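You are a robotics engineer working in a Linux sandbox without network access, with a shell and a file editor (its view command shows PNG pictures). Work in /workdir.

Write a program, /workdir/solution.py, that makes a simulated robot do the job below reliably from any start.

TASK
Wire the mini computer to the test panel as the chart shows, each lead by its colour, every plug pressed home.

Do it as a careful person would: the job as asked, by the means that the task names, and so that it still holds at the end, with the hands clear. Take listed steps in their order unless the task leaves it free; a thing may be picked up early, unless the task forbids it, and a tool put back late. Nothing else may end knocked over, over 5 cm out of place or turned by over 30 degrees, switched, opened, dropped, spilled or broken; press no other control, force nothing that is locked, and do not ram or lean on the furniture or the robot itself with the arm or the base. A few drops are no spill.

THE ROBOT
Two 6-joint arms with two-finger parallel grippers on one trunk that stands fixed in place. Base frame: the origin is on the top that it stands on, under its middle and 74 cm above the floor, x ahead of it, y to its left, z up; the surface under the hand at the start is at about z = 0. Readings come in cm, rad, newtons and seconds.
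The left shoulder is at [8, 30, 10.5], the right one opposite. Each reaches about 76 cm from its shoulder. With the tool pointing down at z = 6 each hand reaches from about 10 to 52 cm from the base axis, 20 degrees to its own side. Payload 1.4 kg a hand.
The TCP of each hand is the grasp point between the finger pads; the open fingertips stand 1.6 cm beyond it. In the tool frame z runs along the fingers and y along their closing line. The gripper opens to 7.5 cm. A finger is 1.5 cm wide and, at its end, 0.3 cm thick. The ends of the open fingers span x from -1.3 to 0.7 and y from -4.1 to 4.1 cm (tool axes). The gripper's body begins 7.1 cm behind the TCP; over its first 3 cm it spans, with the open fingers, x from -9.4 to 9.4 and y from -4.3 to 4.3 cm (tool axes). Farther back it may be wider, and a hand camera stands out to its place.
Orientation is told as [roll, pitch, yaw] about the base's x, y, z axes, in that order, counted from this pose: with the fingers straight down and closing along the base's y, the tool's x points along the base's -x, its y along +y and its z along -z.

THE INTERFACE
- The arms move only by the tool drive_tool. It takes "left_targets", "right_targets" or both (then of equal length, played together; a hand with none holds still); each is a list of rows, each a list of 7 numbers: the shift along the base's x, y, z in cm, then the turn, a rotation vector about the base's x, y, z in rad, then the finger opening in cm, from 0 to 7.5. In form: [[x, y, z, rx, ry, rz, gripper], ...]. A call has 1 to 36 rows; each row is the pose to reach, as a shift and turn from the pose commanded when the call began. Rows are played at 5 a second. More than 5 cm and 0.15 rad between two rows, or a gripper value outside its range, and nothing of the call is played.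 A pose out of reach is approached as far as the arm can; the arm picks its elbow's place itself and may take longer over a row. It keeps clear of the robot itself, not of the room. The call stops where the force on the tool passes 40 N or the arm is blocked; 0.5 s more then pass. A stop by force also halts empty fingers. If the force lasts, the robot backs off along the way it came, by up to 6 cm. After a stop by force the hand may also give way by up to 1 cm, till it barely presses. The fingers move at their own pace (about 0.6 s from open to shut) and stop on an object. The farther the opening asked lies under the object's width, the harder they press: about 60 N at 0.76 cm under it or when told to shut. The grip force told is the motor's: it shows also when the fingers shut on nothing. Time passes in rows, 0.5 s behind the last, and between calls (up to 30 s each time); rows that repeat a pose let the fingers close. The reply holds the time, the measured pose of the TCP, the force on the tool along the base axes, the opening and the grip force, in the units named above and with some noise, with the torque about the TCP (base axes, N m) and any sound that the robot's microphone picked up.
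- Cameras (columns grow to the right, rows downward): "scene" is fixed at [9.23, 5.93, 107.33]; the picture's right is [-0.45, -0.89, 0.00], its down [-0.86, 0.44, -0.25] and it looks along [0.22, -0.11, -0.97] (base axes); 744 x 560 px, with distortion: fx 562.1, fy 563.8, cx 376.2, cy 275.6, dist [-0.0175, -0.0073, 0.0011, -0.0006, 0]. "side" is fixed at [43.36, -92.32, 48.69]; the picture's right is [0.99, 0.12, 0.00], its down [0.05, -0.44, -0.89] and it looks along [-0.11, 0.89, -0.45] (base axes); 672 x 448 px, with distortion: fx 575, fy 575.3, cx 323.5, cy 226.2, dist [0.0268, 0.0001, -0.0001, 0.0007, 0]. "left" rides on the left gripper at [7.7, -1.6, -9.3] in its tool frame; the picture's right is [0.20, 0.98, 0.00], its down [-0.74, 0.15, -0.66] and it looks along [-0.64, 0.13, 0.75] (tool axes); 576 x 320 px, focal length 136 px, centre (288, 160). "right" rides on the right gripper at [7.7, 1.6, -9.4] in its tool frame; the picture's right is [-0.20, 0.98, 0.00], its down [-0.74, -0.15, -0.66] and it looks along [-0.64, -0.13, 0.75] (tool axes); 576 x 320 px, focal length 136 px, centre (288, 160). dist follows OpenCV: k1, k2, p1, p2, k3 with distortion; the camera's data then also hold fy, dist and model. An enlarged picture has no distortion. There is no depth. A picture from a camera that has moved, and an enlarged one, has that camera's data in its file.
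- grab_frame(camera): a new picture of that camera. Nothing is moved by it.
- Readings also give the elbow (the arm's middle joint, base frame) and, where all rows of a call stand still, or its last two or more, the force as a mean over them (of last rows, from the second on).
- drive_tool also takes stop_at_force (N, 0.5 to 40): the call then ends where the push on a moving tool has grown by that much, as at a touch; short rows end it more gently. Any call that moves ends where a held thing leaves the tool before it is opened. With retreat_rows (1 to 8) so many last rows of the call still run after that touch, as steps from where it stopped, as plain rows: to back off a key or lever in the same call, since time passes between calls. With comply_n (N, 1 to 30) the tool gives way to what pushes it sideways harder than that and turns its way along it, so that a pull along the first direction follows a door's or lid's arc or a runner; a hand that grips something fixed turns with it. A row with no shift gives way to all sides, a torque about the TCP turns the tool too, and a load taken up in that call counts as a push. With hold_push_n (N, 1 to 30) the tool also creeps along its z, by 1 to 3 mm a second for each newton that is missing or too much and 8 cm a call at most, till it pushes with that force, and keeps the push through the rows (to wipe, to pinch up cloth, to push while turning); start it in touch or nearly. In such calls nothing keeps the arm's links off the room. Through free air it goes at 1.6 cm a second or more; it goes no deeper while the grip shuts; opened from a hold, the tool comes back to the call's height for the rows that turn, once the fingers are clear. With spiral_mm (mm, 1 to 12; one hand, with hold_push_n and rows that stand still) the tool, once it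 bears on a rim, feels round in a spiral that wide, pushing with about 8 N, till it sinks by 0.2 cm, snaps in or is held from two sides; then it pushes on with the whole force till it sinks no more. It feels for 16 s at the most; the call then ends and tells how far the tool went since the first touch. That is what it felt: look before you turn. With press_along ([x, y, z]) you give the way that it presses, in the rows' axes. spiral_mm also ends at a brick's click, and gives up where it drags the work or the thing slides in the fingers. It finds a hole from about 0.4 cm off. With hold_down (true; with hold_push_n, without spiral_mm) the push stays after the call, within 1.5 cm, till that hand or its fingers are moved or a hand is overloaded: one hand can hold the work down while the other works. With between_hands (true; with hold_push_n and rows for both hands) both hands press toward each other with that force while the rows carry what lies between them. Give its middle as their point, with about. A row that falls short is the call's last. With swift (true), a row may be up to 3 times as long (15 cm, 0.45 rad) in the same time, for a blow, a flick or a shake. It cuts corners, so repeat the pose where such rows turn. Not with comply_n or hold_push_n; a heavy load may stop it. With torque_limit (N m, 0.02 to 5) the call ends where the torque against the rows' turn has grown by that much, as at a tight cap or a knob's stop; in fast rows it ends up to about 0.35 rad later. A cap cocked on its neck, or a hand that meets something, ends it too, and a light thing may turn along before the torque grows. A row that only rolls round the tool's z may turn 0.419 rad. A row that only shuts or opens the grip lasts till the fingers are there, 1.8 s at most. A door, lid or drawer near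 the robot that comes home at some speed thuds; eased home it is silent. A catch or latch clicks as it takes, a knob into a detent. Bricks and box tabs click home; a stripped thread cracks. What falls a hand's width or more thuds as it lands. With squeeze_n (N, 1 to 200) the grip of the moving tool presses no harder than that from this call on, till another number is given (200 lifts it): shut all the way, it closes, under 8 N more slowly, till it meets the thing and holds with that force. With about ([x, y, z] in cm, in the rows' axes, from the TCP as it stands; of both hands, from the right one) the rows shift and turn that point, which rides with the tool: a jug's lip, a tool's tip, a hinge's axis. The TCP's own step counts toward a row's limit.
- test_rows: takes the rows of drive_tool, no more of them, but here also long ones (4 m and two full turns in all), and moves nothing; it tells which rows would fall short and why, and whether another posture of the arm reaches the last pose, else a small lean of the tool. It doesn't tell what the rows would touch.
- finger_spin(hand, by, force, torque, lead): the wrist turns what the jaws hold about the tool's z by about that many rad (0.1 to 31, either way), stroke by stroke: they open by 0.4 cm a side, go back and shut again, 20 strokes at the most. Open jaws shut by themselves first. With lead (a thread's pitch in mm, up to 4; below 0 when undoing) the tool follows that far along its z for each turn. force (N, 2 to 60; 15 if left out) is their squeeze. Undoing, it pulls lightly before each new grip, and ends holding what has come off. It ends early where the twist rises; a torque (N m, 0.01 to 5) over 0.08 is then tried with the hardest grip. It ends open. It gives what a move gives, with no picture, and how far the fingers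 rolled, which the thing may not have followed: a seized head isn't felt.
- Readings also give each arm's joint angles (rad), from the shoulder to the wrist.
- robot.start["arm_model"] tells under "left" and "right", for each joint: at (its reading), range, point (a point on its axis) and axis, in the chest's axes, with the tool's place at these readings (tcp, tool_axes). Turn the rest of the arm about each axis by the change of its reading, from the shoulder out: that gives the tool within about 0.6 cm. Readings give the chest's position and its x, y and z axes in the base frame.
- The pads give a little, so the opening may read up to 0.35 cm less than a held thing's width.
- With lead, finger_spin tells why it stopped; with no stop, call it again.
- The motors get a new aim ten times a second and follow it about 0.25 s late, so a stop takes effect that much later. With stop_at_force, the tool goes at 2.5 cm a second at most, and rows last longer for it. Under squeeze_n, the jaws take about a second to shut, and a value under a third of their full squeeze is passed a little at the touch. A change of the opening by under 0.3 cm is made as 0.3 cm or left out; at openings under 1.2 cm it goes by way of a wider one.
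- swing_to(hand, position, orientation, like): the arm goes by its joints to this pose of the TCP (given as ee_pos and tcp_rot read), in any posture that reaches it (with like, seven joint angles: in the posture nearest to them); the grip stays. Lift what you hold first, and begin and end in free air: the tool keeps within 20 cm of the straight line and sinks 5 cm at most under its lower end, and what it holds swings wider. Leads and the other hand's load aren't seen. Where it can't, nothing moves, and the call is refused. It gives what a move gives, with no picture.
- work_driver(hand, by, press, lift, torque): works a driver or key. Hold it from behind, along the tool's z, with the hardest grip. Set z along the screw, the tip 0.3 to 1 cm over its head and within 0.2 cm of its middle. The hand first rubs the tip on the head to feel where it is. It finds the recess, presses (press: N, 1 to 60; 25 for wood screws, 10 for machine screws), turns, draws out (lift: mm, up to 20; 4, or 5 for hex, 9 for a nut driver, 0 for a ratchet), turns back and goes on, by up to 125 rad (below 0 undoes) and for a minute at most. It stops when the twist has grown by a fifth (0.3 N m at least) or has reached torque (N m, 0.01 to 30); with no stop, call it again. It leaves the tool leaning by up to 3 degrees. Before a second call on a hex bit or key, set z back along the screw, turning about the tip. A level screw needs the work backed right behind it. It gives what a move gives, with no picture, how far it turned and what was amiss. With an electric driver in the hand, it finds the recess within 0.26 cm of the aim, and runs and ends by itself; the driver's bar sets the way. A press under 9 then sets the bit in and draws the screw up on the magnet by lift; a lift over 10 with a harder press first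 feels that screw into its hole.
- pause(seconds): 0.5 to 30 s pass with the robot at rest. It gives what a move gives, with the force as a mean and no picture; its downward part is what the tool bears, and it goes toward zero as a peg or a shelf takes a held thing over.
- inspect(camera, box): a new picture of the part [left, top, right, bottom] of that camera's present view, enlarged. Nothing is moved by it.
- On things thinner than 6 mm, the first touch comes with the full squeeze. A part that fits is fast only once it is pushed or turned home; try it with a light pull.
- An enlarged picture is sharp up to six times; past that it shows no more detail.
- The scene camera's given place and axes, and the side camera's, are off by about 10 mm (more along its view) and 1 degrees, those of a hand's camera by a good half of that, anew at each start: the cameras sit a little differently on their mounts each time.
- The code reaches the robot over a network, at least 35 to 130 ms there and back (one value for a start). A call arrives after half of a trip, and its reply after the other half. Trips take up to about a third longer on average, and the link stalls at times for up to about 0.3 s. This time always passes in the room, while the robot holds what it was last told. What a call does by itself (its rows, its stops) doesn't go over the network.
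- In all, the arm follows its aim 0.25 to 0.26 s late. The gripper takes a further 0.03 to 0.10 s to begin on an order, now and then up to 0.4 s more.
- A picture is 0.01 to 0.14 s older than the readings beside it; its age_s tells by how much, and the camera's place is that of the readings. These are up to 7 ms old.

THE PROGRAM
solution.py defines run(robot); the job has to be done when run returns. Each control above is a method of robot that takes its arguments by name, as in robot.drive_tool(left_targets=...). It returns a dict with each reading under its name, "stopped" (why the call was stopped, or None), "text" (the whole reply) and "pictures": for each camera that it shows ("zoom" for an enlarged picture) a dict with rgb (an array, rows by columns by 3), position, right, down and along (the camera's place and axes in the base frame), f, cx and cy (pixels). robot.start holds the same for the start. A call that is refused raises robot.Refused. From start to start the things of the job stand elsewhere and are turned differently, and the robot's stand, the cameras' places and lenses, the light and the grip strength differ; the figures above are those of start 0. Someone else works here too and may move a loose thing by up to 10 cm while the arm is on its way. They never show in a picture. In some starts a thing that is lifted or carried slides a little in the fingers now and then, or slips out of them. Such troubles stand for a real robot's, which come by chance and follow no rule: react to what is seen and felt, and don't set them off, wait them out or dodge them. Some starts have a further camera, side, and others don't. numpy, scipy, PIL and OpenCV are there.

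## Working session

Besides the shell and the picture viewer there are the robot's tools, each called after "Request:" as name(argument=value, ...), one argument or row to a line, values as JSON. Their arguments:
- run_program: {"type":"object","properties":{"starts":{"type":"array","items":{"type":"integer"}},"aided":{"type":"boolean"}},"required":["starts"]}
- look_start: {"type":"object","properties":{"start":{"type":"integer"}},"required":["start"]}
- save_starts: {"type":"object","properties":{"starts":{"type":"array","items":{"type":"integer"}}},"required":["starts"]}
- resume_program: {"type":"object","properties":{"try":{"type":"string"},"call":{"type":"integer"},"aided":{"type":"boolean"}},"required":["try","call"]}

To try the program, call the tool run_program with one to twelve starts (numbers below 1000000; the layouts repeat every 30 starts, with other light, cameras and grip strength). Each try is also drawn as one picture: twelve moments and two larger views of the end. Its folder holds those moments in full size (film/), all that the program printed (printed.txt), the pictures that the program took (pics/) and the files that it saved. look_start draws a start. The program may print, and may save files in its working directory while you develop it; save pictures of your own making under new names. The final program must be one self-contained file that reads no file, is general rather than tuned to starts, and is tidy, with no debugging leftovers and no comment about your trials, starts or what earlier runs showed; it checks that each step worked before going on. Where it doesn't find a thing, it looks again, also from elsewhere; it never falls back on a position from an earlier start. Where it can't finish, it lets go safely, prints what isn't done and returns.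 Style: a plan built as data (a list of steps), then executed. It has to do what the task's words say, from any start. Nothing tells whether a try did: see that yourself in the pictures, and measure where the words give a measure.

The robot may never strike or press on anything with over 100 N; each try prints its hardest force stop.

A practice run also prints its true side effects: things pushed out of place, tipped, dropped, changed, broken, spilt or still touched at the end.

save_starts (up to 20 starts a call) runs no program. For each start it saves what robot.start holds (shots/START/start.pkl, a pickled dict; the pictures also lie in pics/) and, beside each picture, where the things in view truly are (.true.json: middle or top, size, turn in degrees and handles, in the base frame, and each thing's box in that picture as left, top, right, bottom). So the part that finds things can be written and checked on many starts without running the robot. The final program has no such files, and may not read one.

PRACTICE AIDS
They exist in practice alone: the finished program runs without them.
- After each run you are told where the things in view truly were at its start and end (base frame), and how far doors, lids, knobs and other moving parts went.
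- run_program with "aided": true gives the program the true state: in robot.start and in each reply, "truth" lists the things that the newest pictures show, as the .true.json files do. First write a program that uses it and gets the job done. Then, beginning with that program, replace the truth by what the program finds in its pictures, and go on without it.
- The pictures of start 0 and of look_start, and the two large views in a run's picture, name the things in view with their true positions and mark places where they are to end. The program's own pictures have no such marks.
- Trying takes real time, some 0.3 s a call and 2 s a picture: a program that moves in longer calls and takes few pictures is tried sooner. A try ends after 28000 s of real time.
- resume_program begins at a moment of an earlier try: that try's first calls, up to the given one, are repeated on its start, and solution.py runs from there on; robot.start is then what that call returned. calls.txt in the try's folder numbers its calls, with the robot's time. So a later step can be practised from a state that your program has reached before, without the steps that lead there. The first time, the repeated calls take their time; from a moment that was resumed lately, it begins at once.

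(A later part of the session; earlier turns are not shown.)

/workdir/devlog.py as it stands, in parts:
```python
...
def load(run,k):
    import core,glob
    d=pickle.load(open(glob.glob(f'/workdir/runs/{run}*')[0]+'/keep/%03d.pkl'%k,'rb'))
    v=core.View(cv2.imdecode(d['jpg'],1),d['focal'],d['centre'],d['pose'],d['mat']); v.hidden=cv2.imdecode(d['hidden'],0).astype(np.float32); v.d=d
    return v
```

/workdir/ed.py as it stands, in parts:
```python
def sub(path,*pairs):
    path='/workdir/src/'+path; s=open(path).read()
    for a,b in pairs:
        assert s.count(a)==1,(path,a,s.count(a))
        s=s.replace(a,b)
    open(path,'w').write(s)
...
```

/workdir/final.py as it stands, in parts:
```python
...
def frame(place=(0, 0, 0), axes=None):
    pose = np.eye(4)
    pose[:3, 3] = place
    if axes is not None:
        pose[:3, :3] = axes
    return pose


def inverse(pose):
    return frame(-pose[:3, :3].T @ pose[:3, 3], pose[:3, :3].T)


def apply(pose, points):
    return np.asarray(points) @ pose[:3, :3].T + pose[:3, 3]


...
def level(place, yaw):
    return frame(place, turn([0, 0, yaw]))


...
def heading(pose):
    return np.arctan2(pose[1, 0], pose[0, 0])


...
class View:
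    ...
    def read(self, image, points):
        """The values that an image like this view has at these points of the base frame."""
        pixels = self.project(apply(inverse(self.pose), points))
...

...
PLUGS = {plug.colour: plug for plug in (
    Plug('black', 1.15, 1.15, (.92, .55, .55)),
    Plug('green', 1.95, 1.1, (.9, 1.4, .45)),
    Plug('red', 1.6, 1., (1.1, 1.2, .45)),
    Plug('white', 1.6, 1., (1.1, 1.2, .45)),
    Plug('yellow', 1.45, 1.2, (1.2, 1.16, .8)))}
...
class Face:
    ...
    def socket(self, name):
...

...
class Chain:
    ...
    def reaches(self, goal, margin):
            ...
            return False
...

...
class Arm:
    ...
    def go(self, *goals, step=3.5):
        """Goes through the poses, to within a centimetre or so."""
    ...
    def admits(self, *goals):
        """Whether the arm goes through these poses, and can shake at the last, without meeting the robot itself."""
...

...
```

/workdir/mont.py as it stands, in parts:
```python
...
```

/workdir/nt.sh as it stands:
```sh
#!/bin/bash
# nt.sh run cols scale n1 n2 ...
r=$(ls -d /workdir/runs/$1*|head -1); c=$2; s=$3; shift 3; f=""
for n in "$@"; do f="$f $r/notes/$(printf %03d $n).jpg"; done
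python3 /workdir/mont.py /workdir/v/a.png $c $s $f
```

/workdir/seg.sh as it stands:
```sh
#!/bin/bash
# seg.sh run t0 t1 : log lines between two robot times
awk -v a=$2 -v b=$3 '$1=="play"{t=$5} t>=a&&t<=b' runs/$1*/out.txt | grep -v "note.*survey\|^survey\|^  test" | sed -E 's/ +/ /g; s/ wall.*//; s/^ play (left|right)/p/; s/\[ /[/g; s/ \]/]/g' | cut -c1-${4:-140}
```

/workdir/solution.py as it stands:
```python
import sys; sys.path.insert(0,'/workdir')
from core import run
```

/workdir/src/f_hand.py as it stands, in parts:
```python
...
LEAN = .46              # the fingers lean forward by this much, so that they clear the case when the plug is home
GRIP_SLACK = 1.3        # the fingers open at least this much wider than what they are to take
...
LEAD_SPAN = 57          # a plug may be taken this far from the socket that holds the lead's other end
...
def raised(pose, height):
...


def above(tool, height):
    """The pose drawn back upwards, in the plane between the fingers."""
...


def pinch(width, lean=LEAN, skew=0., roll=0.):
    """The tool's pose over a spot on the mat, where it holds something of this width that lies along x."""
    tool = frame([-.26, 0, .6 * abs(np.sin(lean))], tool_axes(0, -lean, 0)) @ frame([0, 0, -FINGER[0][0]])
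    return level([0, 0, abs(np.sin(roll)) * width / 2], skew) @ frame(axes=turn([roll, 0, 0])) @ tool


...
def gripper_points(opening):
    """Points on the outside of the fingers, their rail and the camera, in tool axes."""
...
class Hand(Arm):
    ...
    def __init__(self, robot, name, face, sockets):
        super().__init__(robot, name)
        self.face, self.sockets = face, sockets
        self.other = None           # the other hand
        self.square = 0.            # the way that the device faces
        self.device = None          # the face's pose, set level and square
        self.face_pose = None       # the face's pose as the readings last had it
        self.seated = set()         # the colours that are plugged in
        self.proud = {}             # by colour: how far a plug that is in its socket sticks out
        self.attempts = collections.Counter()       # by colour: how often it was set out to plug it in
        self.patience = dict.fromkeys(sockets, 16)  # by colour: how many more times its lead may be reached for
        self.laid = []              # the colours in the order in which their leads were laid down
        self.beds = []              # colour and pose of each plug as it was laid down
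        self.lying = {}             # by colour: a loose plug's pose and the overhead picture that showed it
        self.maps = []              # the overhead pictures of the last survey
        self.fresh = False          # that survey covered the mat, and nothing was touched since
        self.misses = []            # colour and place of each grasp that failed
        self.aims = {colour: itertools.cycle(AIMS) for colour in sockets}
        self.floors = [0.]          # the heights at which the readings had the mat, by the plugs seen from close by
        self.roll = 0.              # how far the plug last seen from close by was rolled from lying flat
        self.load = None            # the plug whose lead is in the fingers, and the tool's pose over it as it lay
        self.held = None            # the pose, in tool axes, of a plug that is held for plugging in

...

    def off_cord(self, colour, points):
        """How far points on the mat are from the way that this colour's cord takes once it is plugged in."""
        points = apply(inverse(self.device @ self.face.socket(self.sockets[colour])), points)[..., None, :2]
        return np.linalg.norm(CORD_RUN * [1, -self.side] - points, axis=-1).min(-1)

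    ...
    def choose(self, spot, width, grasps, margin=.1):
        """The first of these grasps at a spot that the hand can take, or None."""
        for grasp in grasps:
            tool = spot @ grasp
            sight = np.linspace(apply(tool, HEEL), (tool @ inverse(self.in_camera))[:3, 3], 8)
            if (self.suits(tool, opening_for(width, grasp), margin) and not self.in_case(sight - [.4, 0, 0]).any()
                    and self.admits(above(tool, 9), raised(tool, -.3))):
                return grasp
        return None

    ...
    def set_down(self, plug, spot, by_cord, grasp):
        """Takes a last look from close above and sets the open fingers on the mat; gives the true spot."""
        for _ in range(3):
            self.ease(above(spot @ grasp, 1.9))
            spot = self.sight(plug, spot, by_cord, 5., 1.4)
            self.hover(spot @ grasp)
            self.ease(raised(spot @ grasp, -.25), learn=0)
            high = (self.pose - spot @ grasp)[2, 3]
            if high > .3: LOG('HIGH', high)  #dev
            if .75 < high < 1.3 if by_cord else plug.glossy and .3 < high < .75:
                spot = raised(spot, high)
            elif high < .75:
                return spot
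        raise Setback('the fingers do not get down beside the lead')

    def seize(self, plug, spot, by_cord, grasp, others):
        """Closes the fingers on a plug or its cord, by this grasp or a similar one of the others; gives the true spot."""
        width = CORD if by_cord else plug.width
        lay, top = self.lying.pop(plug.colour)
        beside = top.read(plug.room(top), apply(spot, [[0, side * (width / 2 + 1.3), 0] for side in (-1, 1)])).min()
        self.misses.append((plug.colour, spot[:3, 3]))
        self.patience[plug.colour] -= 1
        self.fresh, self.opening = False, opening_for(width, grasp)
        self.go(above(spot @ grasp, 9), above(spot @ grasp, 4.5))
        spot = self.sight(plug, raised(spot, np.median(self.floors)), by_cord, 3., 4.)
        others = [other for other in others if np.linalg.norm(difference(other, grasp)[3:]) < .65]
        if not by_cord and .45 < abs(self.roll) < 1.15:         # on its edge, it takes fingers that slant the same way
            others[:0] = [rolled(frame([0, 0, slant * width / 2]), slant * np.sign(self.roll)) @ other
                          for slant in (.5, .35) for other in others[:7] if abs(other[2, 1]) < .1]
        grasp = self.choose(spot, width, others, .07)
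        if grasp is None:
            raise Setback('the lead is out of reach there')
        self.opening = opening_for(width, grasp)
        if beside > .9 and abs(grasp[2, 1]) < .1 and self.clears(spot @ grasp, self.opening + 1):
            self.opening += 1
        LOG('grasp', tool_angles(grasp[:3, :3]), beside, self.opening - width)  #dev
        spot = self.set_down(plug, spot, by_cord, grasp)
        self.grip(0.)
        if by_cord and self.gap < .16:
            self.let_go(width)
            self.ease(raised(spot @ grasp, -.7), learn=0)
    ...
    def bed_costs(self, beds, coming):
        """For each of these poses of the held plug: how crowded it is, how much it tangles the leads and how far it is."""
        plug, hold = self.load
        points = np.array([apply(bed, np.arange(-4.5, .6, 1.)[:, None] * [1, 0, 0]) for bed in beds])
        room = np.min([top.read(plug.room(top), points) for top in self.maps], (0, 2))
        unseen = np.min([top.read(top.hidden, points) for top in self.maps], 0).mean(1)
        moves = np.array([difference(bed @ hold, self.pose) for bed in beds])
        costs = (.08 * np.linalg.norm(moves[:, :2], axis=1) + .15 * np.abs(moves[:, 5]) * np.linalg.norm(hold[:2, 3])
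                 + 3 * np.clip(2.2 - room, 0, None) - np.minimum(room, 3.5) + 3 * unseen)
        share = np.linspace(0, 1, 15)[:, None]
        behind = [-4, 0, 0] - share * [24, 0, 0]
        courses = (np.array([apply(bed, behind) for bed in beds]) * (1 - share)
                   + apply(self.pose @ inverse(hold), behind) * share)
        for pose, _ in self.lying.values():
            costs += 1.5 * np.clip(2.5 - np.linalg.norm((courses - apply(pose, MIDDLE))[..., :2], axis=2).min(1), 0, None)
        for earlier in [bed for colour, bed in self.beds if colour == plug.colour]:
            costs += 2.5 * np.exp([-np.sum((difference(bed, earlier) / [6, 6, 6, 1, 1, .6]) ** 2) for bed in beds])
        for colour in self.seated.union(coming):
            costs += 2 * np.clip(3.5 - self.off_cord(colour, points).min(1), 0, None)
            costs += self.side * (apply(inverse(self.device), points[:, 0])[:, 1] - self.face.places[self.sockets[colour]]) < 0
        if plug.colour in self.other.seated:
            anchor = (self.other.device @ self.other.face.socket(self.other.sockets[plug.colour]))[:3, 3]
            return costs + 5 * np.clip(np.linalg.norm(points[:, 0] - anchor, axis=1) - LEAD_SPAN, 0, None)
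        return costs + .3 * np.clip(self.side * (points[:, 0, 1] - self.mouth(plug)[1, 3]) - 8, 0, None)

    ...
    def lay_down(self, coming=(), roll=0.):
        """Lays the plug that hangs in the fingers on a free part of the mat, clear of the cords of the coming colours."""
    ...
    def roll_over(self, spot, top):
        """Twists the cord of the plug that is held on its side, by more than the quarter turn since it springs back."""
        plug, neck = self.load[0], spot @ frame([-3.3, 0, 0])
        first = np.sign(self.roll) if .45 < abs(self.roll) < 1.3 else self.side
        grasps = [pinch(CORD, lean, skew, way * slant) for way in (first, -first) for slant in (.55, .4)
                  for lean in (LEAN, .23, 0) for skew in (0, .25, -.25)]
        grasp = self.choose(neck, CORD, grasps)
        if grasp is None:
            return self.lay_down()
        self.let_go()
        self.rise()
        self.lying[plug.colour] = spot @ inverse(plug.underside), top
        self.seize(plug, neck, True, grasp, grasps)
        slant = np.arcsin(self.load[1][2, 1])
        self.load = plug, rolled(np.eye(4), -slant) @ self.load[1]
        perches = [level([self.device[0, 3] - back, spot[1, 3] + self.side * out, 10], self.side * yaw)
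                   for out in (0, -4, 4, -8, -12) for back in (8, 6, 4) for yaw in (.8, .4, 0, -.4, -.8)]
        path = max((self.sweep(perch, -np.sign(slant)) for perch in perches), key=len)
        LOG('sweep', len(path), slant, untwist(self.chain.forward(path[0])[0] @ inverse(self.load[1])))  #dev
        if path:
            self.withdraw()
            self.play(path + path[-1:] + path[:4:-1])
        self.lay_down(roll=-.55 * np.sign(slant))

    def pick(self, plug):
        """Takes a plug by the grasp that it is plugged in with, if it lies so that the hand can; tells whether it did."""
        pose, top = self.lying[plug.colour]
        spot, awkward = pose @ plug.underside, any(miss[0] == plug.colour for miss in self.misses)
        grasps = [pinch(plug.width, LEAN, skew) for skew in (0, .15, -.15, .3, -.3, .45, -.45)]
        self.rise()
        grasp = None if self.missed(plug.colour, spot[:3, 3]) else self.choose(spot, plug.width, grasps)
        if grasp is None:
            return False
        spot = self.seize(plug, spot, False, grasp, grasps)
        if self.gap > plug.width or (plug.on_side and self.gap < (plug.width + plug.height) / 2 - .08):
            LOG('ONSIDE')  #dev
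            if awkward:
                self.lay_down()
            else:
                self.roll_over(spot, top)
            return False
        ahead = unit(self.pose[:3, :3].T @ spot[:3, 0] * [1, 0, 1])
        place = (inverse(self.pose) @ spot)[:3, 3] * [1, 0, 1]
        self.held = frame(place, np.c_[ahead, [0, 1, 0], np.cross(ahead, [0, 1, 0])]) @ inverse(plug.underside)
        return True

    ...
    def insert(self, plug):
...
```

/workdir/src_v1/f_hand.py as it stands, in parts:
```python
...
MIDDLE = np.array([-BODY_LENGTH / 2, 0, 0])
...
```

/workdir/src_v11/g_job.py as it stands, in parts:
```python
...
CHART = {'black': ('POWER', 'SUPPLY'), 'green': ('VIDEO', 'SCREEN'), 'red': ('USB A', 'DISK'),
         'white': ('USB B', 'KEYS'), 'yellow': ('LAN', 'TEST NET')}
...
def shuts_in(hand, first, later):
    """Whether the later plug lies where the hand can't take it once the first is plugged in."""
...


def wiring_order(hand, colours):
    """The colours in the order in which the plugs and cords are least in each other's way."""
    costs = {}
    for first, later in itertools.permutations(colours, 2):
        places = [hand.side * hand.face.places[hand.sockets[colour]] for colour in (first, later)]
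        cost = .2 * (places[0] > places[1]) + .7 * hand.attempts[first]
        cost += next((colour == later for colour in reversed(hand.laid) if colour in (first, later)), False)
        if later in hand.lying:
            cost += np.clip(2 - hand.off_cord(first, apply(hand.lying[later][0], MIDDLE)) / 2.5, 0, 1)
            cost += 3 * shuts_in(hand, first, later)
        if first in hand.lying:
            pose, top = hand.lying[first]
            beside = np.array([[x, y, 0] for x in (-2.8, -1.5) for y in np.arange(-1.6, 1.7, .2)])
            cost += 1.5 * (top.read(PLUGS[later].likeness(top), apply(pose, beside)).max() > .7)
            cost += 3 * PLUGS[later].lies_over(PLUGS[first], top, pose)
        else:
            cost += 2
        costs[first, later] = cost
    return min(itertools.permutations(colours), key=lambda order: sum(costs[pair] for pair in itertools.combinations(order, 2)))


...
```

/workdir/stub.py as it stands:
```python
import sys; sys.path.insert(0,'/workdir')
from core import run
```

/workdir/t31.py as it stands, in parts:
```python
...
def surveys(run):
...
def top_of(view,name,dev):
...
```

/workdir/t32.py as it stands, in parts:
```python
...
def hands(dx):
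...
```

View /workdir/v/a.png

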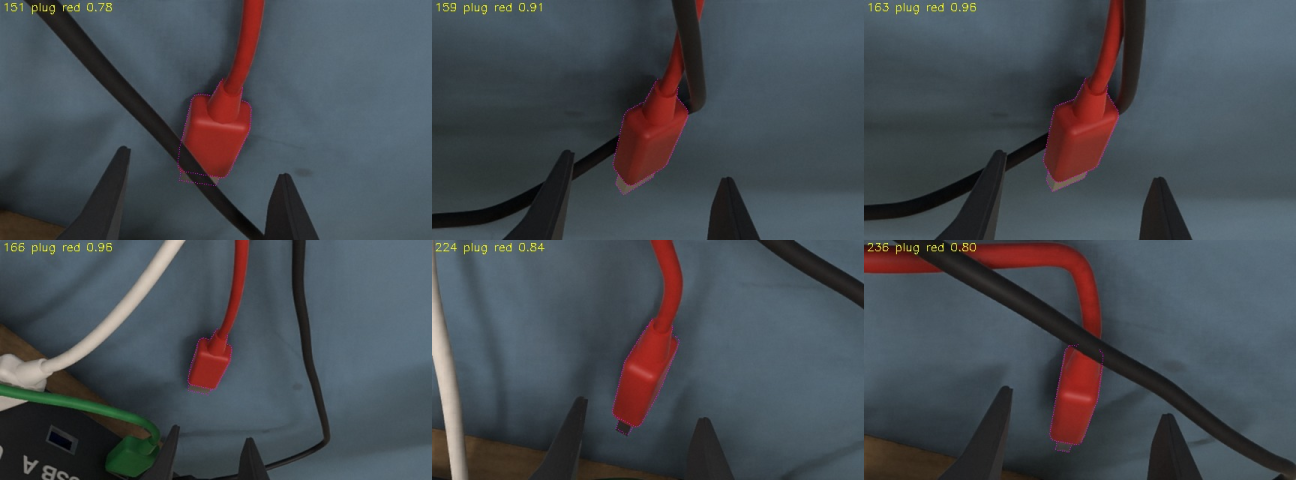

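```bash
cd /workdir && cat > /tmp/e.py <<'E'
from ed import *
sub('f_hand.py',
 ('''def pinch(width''', '''def approach(tool):
    """The two poses by which the hand comes down to this one."""
    return raised(above(tool, 4.5), 4.5), above(tool, 4.5)


def pinch(width'''),
 ("self.admits(above(tool, 9), raised(tool, -.3))", "self.admits(*approach(tool), raised(tool, -.3))"),
 ("self.go(above(spot @ grasp, 9), above(spot @ grasp, 4.5))", "self.go(*approach(spot @ grasp))"),
 ("dict.fromkeys(sockets, 16)", "dict.fromkeys(sockets, 24)"),
 ("            high = (self.pose - spot @ grasp)[2, 3]\n",
  "            high = (self.pose - spot @ grasp)[2, 3] - abs(grasp[2, 1]) * GRIP_SLACK / 2\n"),
 ('''        plug, neck = self.load[0], spot @ frame([-3.3, 0, 0])
''', '''        plug, floor = self.load[0], apply(self.pose, gripper_points(self.gap))[:, 2].min()
        neck = level([*apply(spot, [-3.3, 0, 0])[:2], floor - np.median(self.floors)], heading(spot))
'''),
 ("        if grasp is None:\n            return self.lay_down()\n", "        if grasp is None:\n            return self.lay_down(roll=.6 * self.side)\n"),
 ("            if awkward:\n                self.lay_down()\n", "            if awkward:\n                self.lay_down(roll=.6 * self.side)\n"),
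 ('''            anchor = (self.other.device @ self.other.face.socket(self.other.sockets[plug.colour]))[:3, 3]
            return costs + 5 * np.clip(np.linalg.norm(points[:, 0] - anchor, axis=1) - LEAD_SPAN, 0, None)
''', '''            anchor = self.other.socket(plug.colour)[:3, 3]
            return costs + 5 * np.clip(np.linalg.norm(points[:, 0] - anchor, axis=1) - LEAD_SPAN, 0, None)
'''),
 ('''    def off_cord(self, colour, points):''', '''    def socket(self, colour):
        return self.device @ self.face.socket(self.sockets[colour])

    def off_cord(self, colour, points):'''),
 ("apply(inverse(self.device @ self.face.socket(self.sockets[colour])), points)", "apply(inverse(self.socket(colour)), points)"),
)
sub('g_job.py',
 ('''def wiring_order(''', '''def strands(hand, first, later):
    """Whether the later plug has yet to be moved, and its lead is too short to lay it beyond the first one's cord."""
    span = np.linalg.norm((hand.socket(first) - hand.other.socket(later))[:3, 3])
    if later not in hand.other.seated or span < LEAD_SPAN - 4:
        return False
    plug = PLUGS[later]
    return (later not in hand.lying or shuts_in(hand, first, later)
            or not hand.chain.reaches(hand.lying[later][0] @ plug.underside @ pinch(plug.width), .1))


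def wiring_order('''),
 ("+ .7 * hand.attempts[first]\n", "+ .7 * hand.attempts[first] + 3.5 * strands(hand, first, later)\n"))
E
PYTHONPATH=. python3 /tmp/e.py && python3 build.py && cat > /tmp/t.py <<'E'
import sys; sys.path.insert(0,'/workdir')
from t32 import *
H=hands(35.5)[0]
for a in CHART:
  print(a,[(b,round(np.linalg.norm((H.socket(a)-H.other.socket(b))[:3,3]),1)) for b in CHART if b!=a])
p=PLUGS['red']
print(apply(pinch(1.6),gripper_points(.9))[:,2].min(), apply(pinch(1.6,LEAN,0,.5),gripper_points(1.5))[:,2].min())
g=gripper_points(.9); print(g[:,2].max())
E
python3 /tmp/t.py; cat > t34.py <<'E'
from t32 import *
import re,glob,t31,devlog
run=sys.argv[1]; HS=hands(35.5); L=open(glob.glob('runs/'+run+'*')[0]+'/out.txt').read()
devs=[[float(x) for x in re.findall(r'-?\d+\.?\d*',l.split(']')[1])][:3] for l in L.split('\n') if l.startswith('face ')]
H=HS[0]; H.device=level(devs[0],0); H.other.device=level(devs[1],0); H.other.seated=set(CHART)
for name,dev,ks,found in t31.surveys(run):
    if name!='left' or len(found)<2: continue
    H.seated=set(CHART)-{f[0] for f in found}; H.lying={}
    top=t31.top_of(devlog.load(run,ks[0][1]),name,dev)
    for c,s,x,y,h in found: H.lying[c]=(level([float(x),float(y),.55],np.radians(int(h)))@frame(-MIDDLE),top)
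    o=wiring_order(H,list(H.lying))
    print(' '.join('%s(%s,%s)'%(c,x,y) for c,s,x,y,h in found),'->',*o)
E
python3 t34.py 053_start154 | head -9
```

```text
black [('green', np.float64(46.9)), ('red', np.float64(54.9)), ('white', np.float64(50.9)), ('yellow', np.float64(58.9))]
green [('black', np.float64(38.9)), ('red', np.float64(50.9)), ('white', np.float64(46.9)), ('yellow', np.float64(54.9))]
red [('black', np.float64(34.9)), ('green', np.float64(38.9)), ('white', np.float64(42.9)), ('yellow', np.float64(50.9))]
white [('black', np.float64(30.9)), ('green', np.float64(34.9)), ('red', np.float64(42.9)), ('yellow', np.float64(46.9))]
yellow [('black', np.float64(26.9)), ('green', np.float64(30.9)), ('red', np.float64(38.9)), ('white', np.float64(34.9))]
0.0 -0.11506212926500892
1.6
black(21.6,30.6) green(34.5,35.9) red(12.9,27.9) white(30.3,25.3) yellow(17.5,25.0) -> white yellow green red black
black(21.6,30.6) green(34.4,36.2) red(12.8,27.9) white(30.1,30.6) yellow(17.5,25.0) -> yellow white green red black
black(21.6,30.7) green(28.2,38.2) red(12.8,27.9) white(30.1,30.5) yellow(17.5,25.0) -> yellow white red green black
black(21.6,30.7) green(28.0,37.5) red(12.8,27.9) yellow(17.5,24.6) -> yellow red green black
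black(21.6,30.7) red(12.9,27.9) yellow(17.6,24.7) -> yellow red black
black(21.6,30.8) red(12.9,27.9) yellow(25.5,22.4) -> yellow red black
black(21.6,30.8) red(12.9,27.9) yellow(25.7,21.4) -> yellow red black
black(21.6,30.7) red(12.8,28.0) yellow(25.8,21.9) -> yellow red black
black(20.3,30.5) red(12.9,27.8) -> red black
```

```bash
cd /workdir && for s in 146 160 133 135 139 140; do echo "== $s"; python3 sm.py 053_start$s | grep "!!\|ONSIDE\|STOP" | cut -c1-520; done
```

```text
== 146
308 R red: 0.83(10.9 -26.0)-90 | SHIFT i5 c2.9 n49 | HIGH 1.111 | STOP row 6 (right hand): the force on the tool passed its limit  | grip -0.33 n52 | bed(23 -42)-92 c-0.8 | S2 0.56(19.7 -30.2)135 | SHIFT i4 c2.0 n55 | HIGH 0.321 | grip -0.3 n59 | bed(27 -43)-63 c1.3 | S2 0.74(20.4 -36.3)150 | SHIFT i4 c2.0 n63 | !! the lead is not where it was n68 
396 R red: 0.74(20.4 -36.3)150 | S2 0.74(20.4 -36.3)150 | SHIFT i4 c7.0 n72 | !! the lead is not where it was n77 | S2 0.75(20.4 -36.3)150 
613 L red(room): 0.64(18.9 -0.7)68 | SHIFT i0 c9.6 n130 | HIGH 0.836 | HIGH 0.77 | HIGH 0.789 | !! the fingers do not get down beside the lead n135 | S3 0.60(19.1 -0.3)68 
== 160
32 R white: 0.81(33.0 -31.8)-90 | SHIFT i0 c1.9 n4 | grip -0.04 n7 | STOP row 5 (right hand): the held thing left the tool; the comma | !! stopped in row 5 (right hand): the held thing left t n7 
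52 R white: 0.81(33.0 -31.8)-90 | S1 0.79(30.3 -32.9)-90 | HIGH 0.996 | HIGH 1.012 | HIGH 0.975 | !! the fingers do not get down beside the lead n13 | S2 0.67(30.3 -32.9)-90 
287 R red: 0.79(12.2 -27.2)-111 | SHIFT i4 c2.7 n45 | grip -0.54 n47 | !! the fingers did not close on the lead alone n47 
312 R red: 0.79(12.2 -27.2)-111 | S2 0.79(12.6 -27.4)-120 | SHIFT i7 c7.7 n50 | grip -0.54 n52 | !! the fingers did not close on the lead alone n52 | S2 0.80(12.6 -27.7)-111 
348 R yellow: 0.64(17.4 -40.1)-83 | SHIFT i13 c4.9 n55 | grip -0.54 n57 | !! the fingers did not close on the lead alone n57 
== 133
33 R green(room): 0.64(36.0 -30.6)-90 | SHIFT i9 c3.2 n4 | HIGH 0.46 | grip -0.35 n6 | STOP row 6 (right hand): the held thing left the tool; the comma | !! stopped in row 6 (right hand): the held thing left t n6 | S2 0.77(36.3 -30.8)-90 
66 R green(room): 0.77(36.3 -30.8)-90 | SHIFT i10 c3.5 n9 | HIGH 0.51 | grip -0.54 n11 | !! the fingers did not close on the lead alone n11 | S4 0.75(36.3 -30.9)-90 
447 L white: 0.83(38.3 23.7)89 | SHIFT i0 c1.9 n77 | STOP row 4 (left hand): the force on the tool passed its limit a | grip -0.06 n79 | STOP row 6 (left hand): the held thing left the tool; the comman | !! stopped in row 6 (left hand): the held thing left th n79 
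464 L white: 0.83(38.3 23.7)89 | S1 0.83(36.3 24.7)89 | !! the lead is out of reach there n81 | S2 0.70(36.4 24.8)89 
745 L red: 0.87(19.3 22.3)83 | STOP row 6 (left hand): the force on the tool passed its limit a | grip -0.1 n130 | DONE 
== 135
148 R black: 0.77(17.4 -34.0)-83 | SHIFT i15 c4.8 n23 | grip -0.35 n25 | bed(26 -32)-77 c-2.2 | S2 0.66(19.8 -26.0)-105 | SHIFT i0 c4.4 n28 | grip 0.07 n30 | !! the fingers did not close on the lead alone n30 
== 139
465 L yellow: 0.76(22.0 19.9)89 | grip -0.1 n81 | !! the labels are not to be seen n85 | bed(26 13)20 c-2.5 
== 140
33 R yellow(room): 0.81(36.1 -34.0)-90 | SHIFT i2 c1.6 n4 | STOP row 5 (right hand): the force on the tool passed its limit  | grip -0.34 n6 | bed(31 -40)-92 c-2.2 | S2 0.81(31.7 -41.0)-90 
429 L white: 0.82(24.9 19.2)53 | STOP row 6 (left hand): the force on the tool passed its limit a | grip 1.0 n76 | !! the fingers did not close on the lead alone n76 
```

```bash
cd /workdir && ./seg.sh 053_start160 296 312 130 | grep -v note; ./seg.sh 053_start160 356 372 130 | grep -v note; ./nt.sh 053_start160 3 0.75 13 47 57; cp v/a.png v/b.png; ./nt.sh 053_start139 3 0.75 83 84 85; python3 -c "
import cv2,numpy as np
a,b=cv2.imread('v/b.png'),cv2.imread('v/a.png');w=min(a.shape[1],b.shape[1]);cv2.imwrite('v/a.png',np.vstack([a[:,:w],b[:,:w]]))"; ./seg.sh 053_start139 484 500 130 | head -20
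```

```text
p 14 t 296.0 at [12.91 -19.45 4.14] err [0.57 -0.31 0.17 0.92 -0.89 0.35] F [0.6, -0.1, -1.7] gap 1.87
cord 0.858 [12.57 -19.46 0.11] [0. 0. -106.72]
p 12 t 299.2 at [12.74 -19.17 3.82] err [0.62 -0.34 0.15 0.92 -0.93 0.22] F [0.4, -1.4, 0.6] gap 1.87
p 13 t 302.4 at [12.6 -19.23 1.68] err [0.52 -0.47 0.25 0.85 -0.81 0.21] F [-1.3, -0.6, -0.5] gap 1.87
p 4 t 303.9 at [12.59 -19.22 1.69] err [0.51 -0.46 0.26 0.82 -0.91 0.27] F [0.4, 0.4, 0.1] gap 0.0
p 4 t 305.5 at [12.59 -19.23 1.68] err [0.51 -0.47 0.25 0.82 -0.91 0.27] F [-0.2, 0.0, 0.7] gap 1.79
p 11 t 308.3 at [12.62 -19.24 1.66] err [0.55 -0.47 0.68 0.44 -0.79 0.27] F [0.0, 1.7, 3.8] gap 1.79
p 4 t 309.9 at [12.69 -19.27 1.66] err [0.62 -0.5 0.68 0.23 -1.1 0.56] F [-0.1, 0.8, 1.8] gap 0.0
grip -0.54 [0.14 -0.06 0.24]
p 4 t 311.5 at [12.65 -19.28 1.65] err [0.58 -0.51 0.67 0.33 -0.97 0.37] F [-1.5, 1.4, 1.9] gap 1.79
SETBACK the fingers did not close on the lead alone
p 14 t 357.2 at [16.84 -23.57 3.9] err [0.66 -0.34 0.2 0.95 -0.86 0.2] F [-0.4, -0.4, 0.3] gap 1.87
cord 0.637 [15.52 -23.52 0.11] [0. 0. -100.89]
p 12 t 360.3 at [16.35 -23.27 3.8] err [0.58 -0.27 0.23 1.19 -0.87 0.08] F [0.2, 0.4, 0.7] gap 1.87
p 13 t 363.4 at [15.95 -23.22 1.59] err [0.63 -0.28 0.2 1.07 -0.82 -0.05] F [-1.0, -0.7, 0.7] gap 1.87
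p 4 t 365.0 at [15.95 -23.21 1.59] err [0.63 -0.27 0.2 1.07 -0.82 -0.05] F [-1.0, -1.6, 0.7] gap 0.0
p 4 t 366.6 at [15.95 -23.2 1.59] err [0.63 -0.26 0.2 1.07 -0.82 0.06] F [-1.2, -0.9, 0.4] gap 1.79
p 11 t 369.4 at [16.04 -23.15 1.47] err [0.72 -0.2 0.53 1.28 -0.99 0.14] F [0.9, 2.3, 3.4] gap 1.79
p 4 t 370.9 at [15.97 -23.3 1.56] err [0.65 -0.35 0.62 0.85 -0.79 0.29] F [0.1, -0.1, 1.8] gap 0.0
grip -0.54 [0.02 -0.14 0.29]
p 4 t 484.5 at [33.67 5.88 6.73] err [-0.22 -0.21 0.63 -1.09 0.49 0.74] F [-1.1, 0.4, 1.3] gap 1.35
 note 83 face 12/12 keep 78
sight 12
p 12 t 487.7 at [35.33 6.17 6.18] err [-0.03 0.31 -0.43 0.25 0.39 0.72] F [1.1, -0.3, -0.6] gap 1.32
 note 84 face 11/11 keep 79
sight 11
tip [-0.96 0.15 -0.09 0.26 0.21 0.11]
p 11 t 490.6 at [35.32 5.96 6.44] err [-0.05 0.22 -0.25 0.32 0.28 0.65] F [0.4, -0.5, 0.5] gap 1.32
tip [-0.85 -0.09 0.13 0.11 -0.07 -0.05]
p 11 t 493.4 at [35.32 5.97 6.16] err [-0.09 0.17 -0.45 0.4 0.41 0.62] F [-1.5, 0.8, -0.6] gap 1.32
tip [-0.88 -0.07 -0.16 0.11 0.1 -0.04]
p 11 t 496.1 at [35.45 6.1 6.29] err [-0. 0.24 -0.43 0.22 0.47 0.69] F [0.7, -0.9, 1.0] gap 1.32
p 11 t 498.9 at [36.21 6.14 6.5] err [-0.09 0.28 -0.33 0.23 0.32 0.67] F [0.6, -1.2, 0.0] gap 1.32
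tip [0.05 0.06 0.11 -0.03 -0.13 -0.]
```

View /workdir/v/a.png

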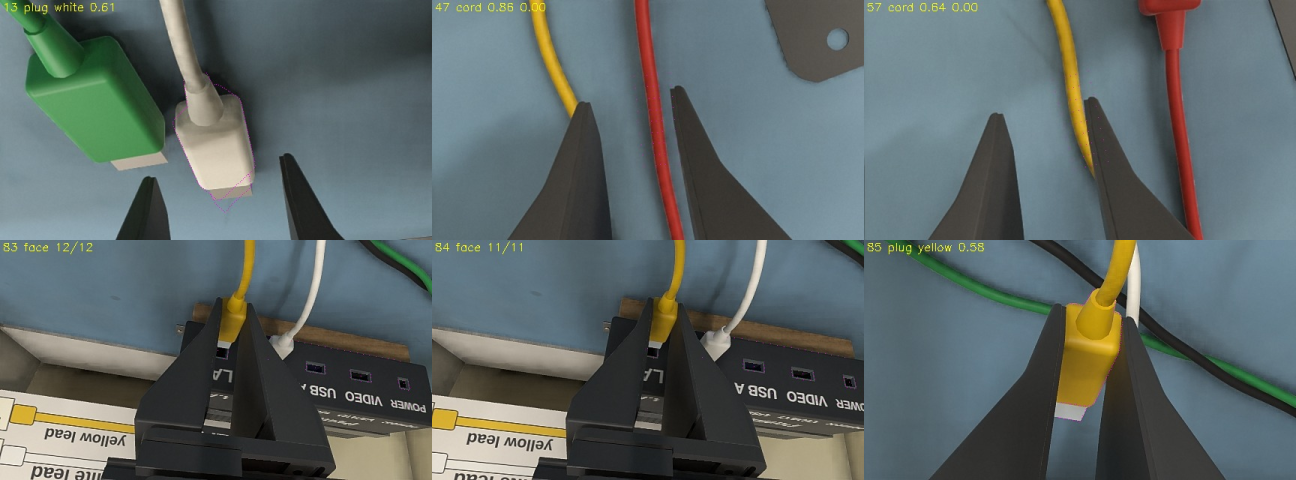

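```bash
cd /workdir && cp -r src src_v12 && cp stub.py solution.py && python3 -c "import core"
```

```text
(no output)
```

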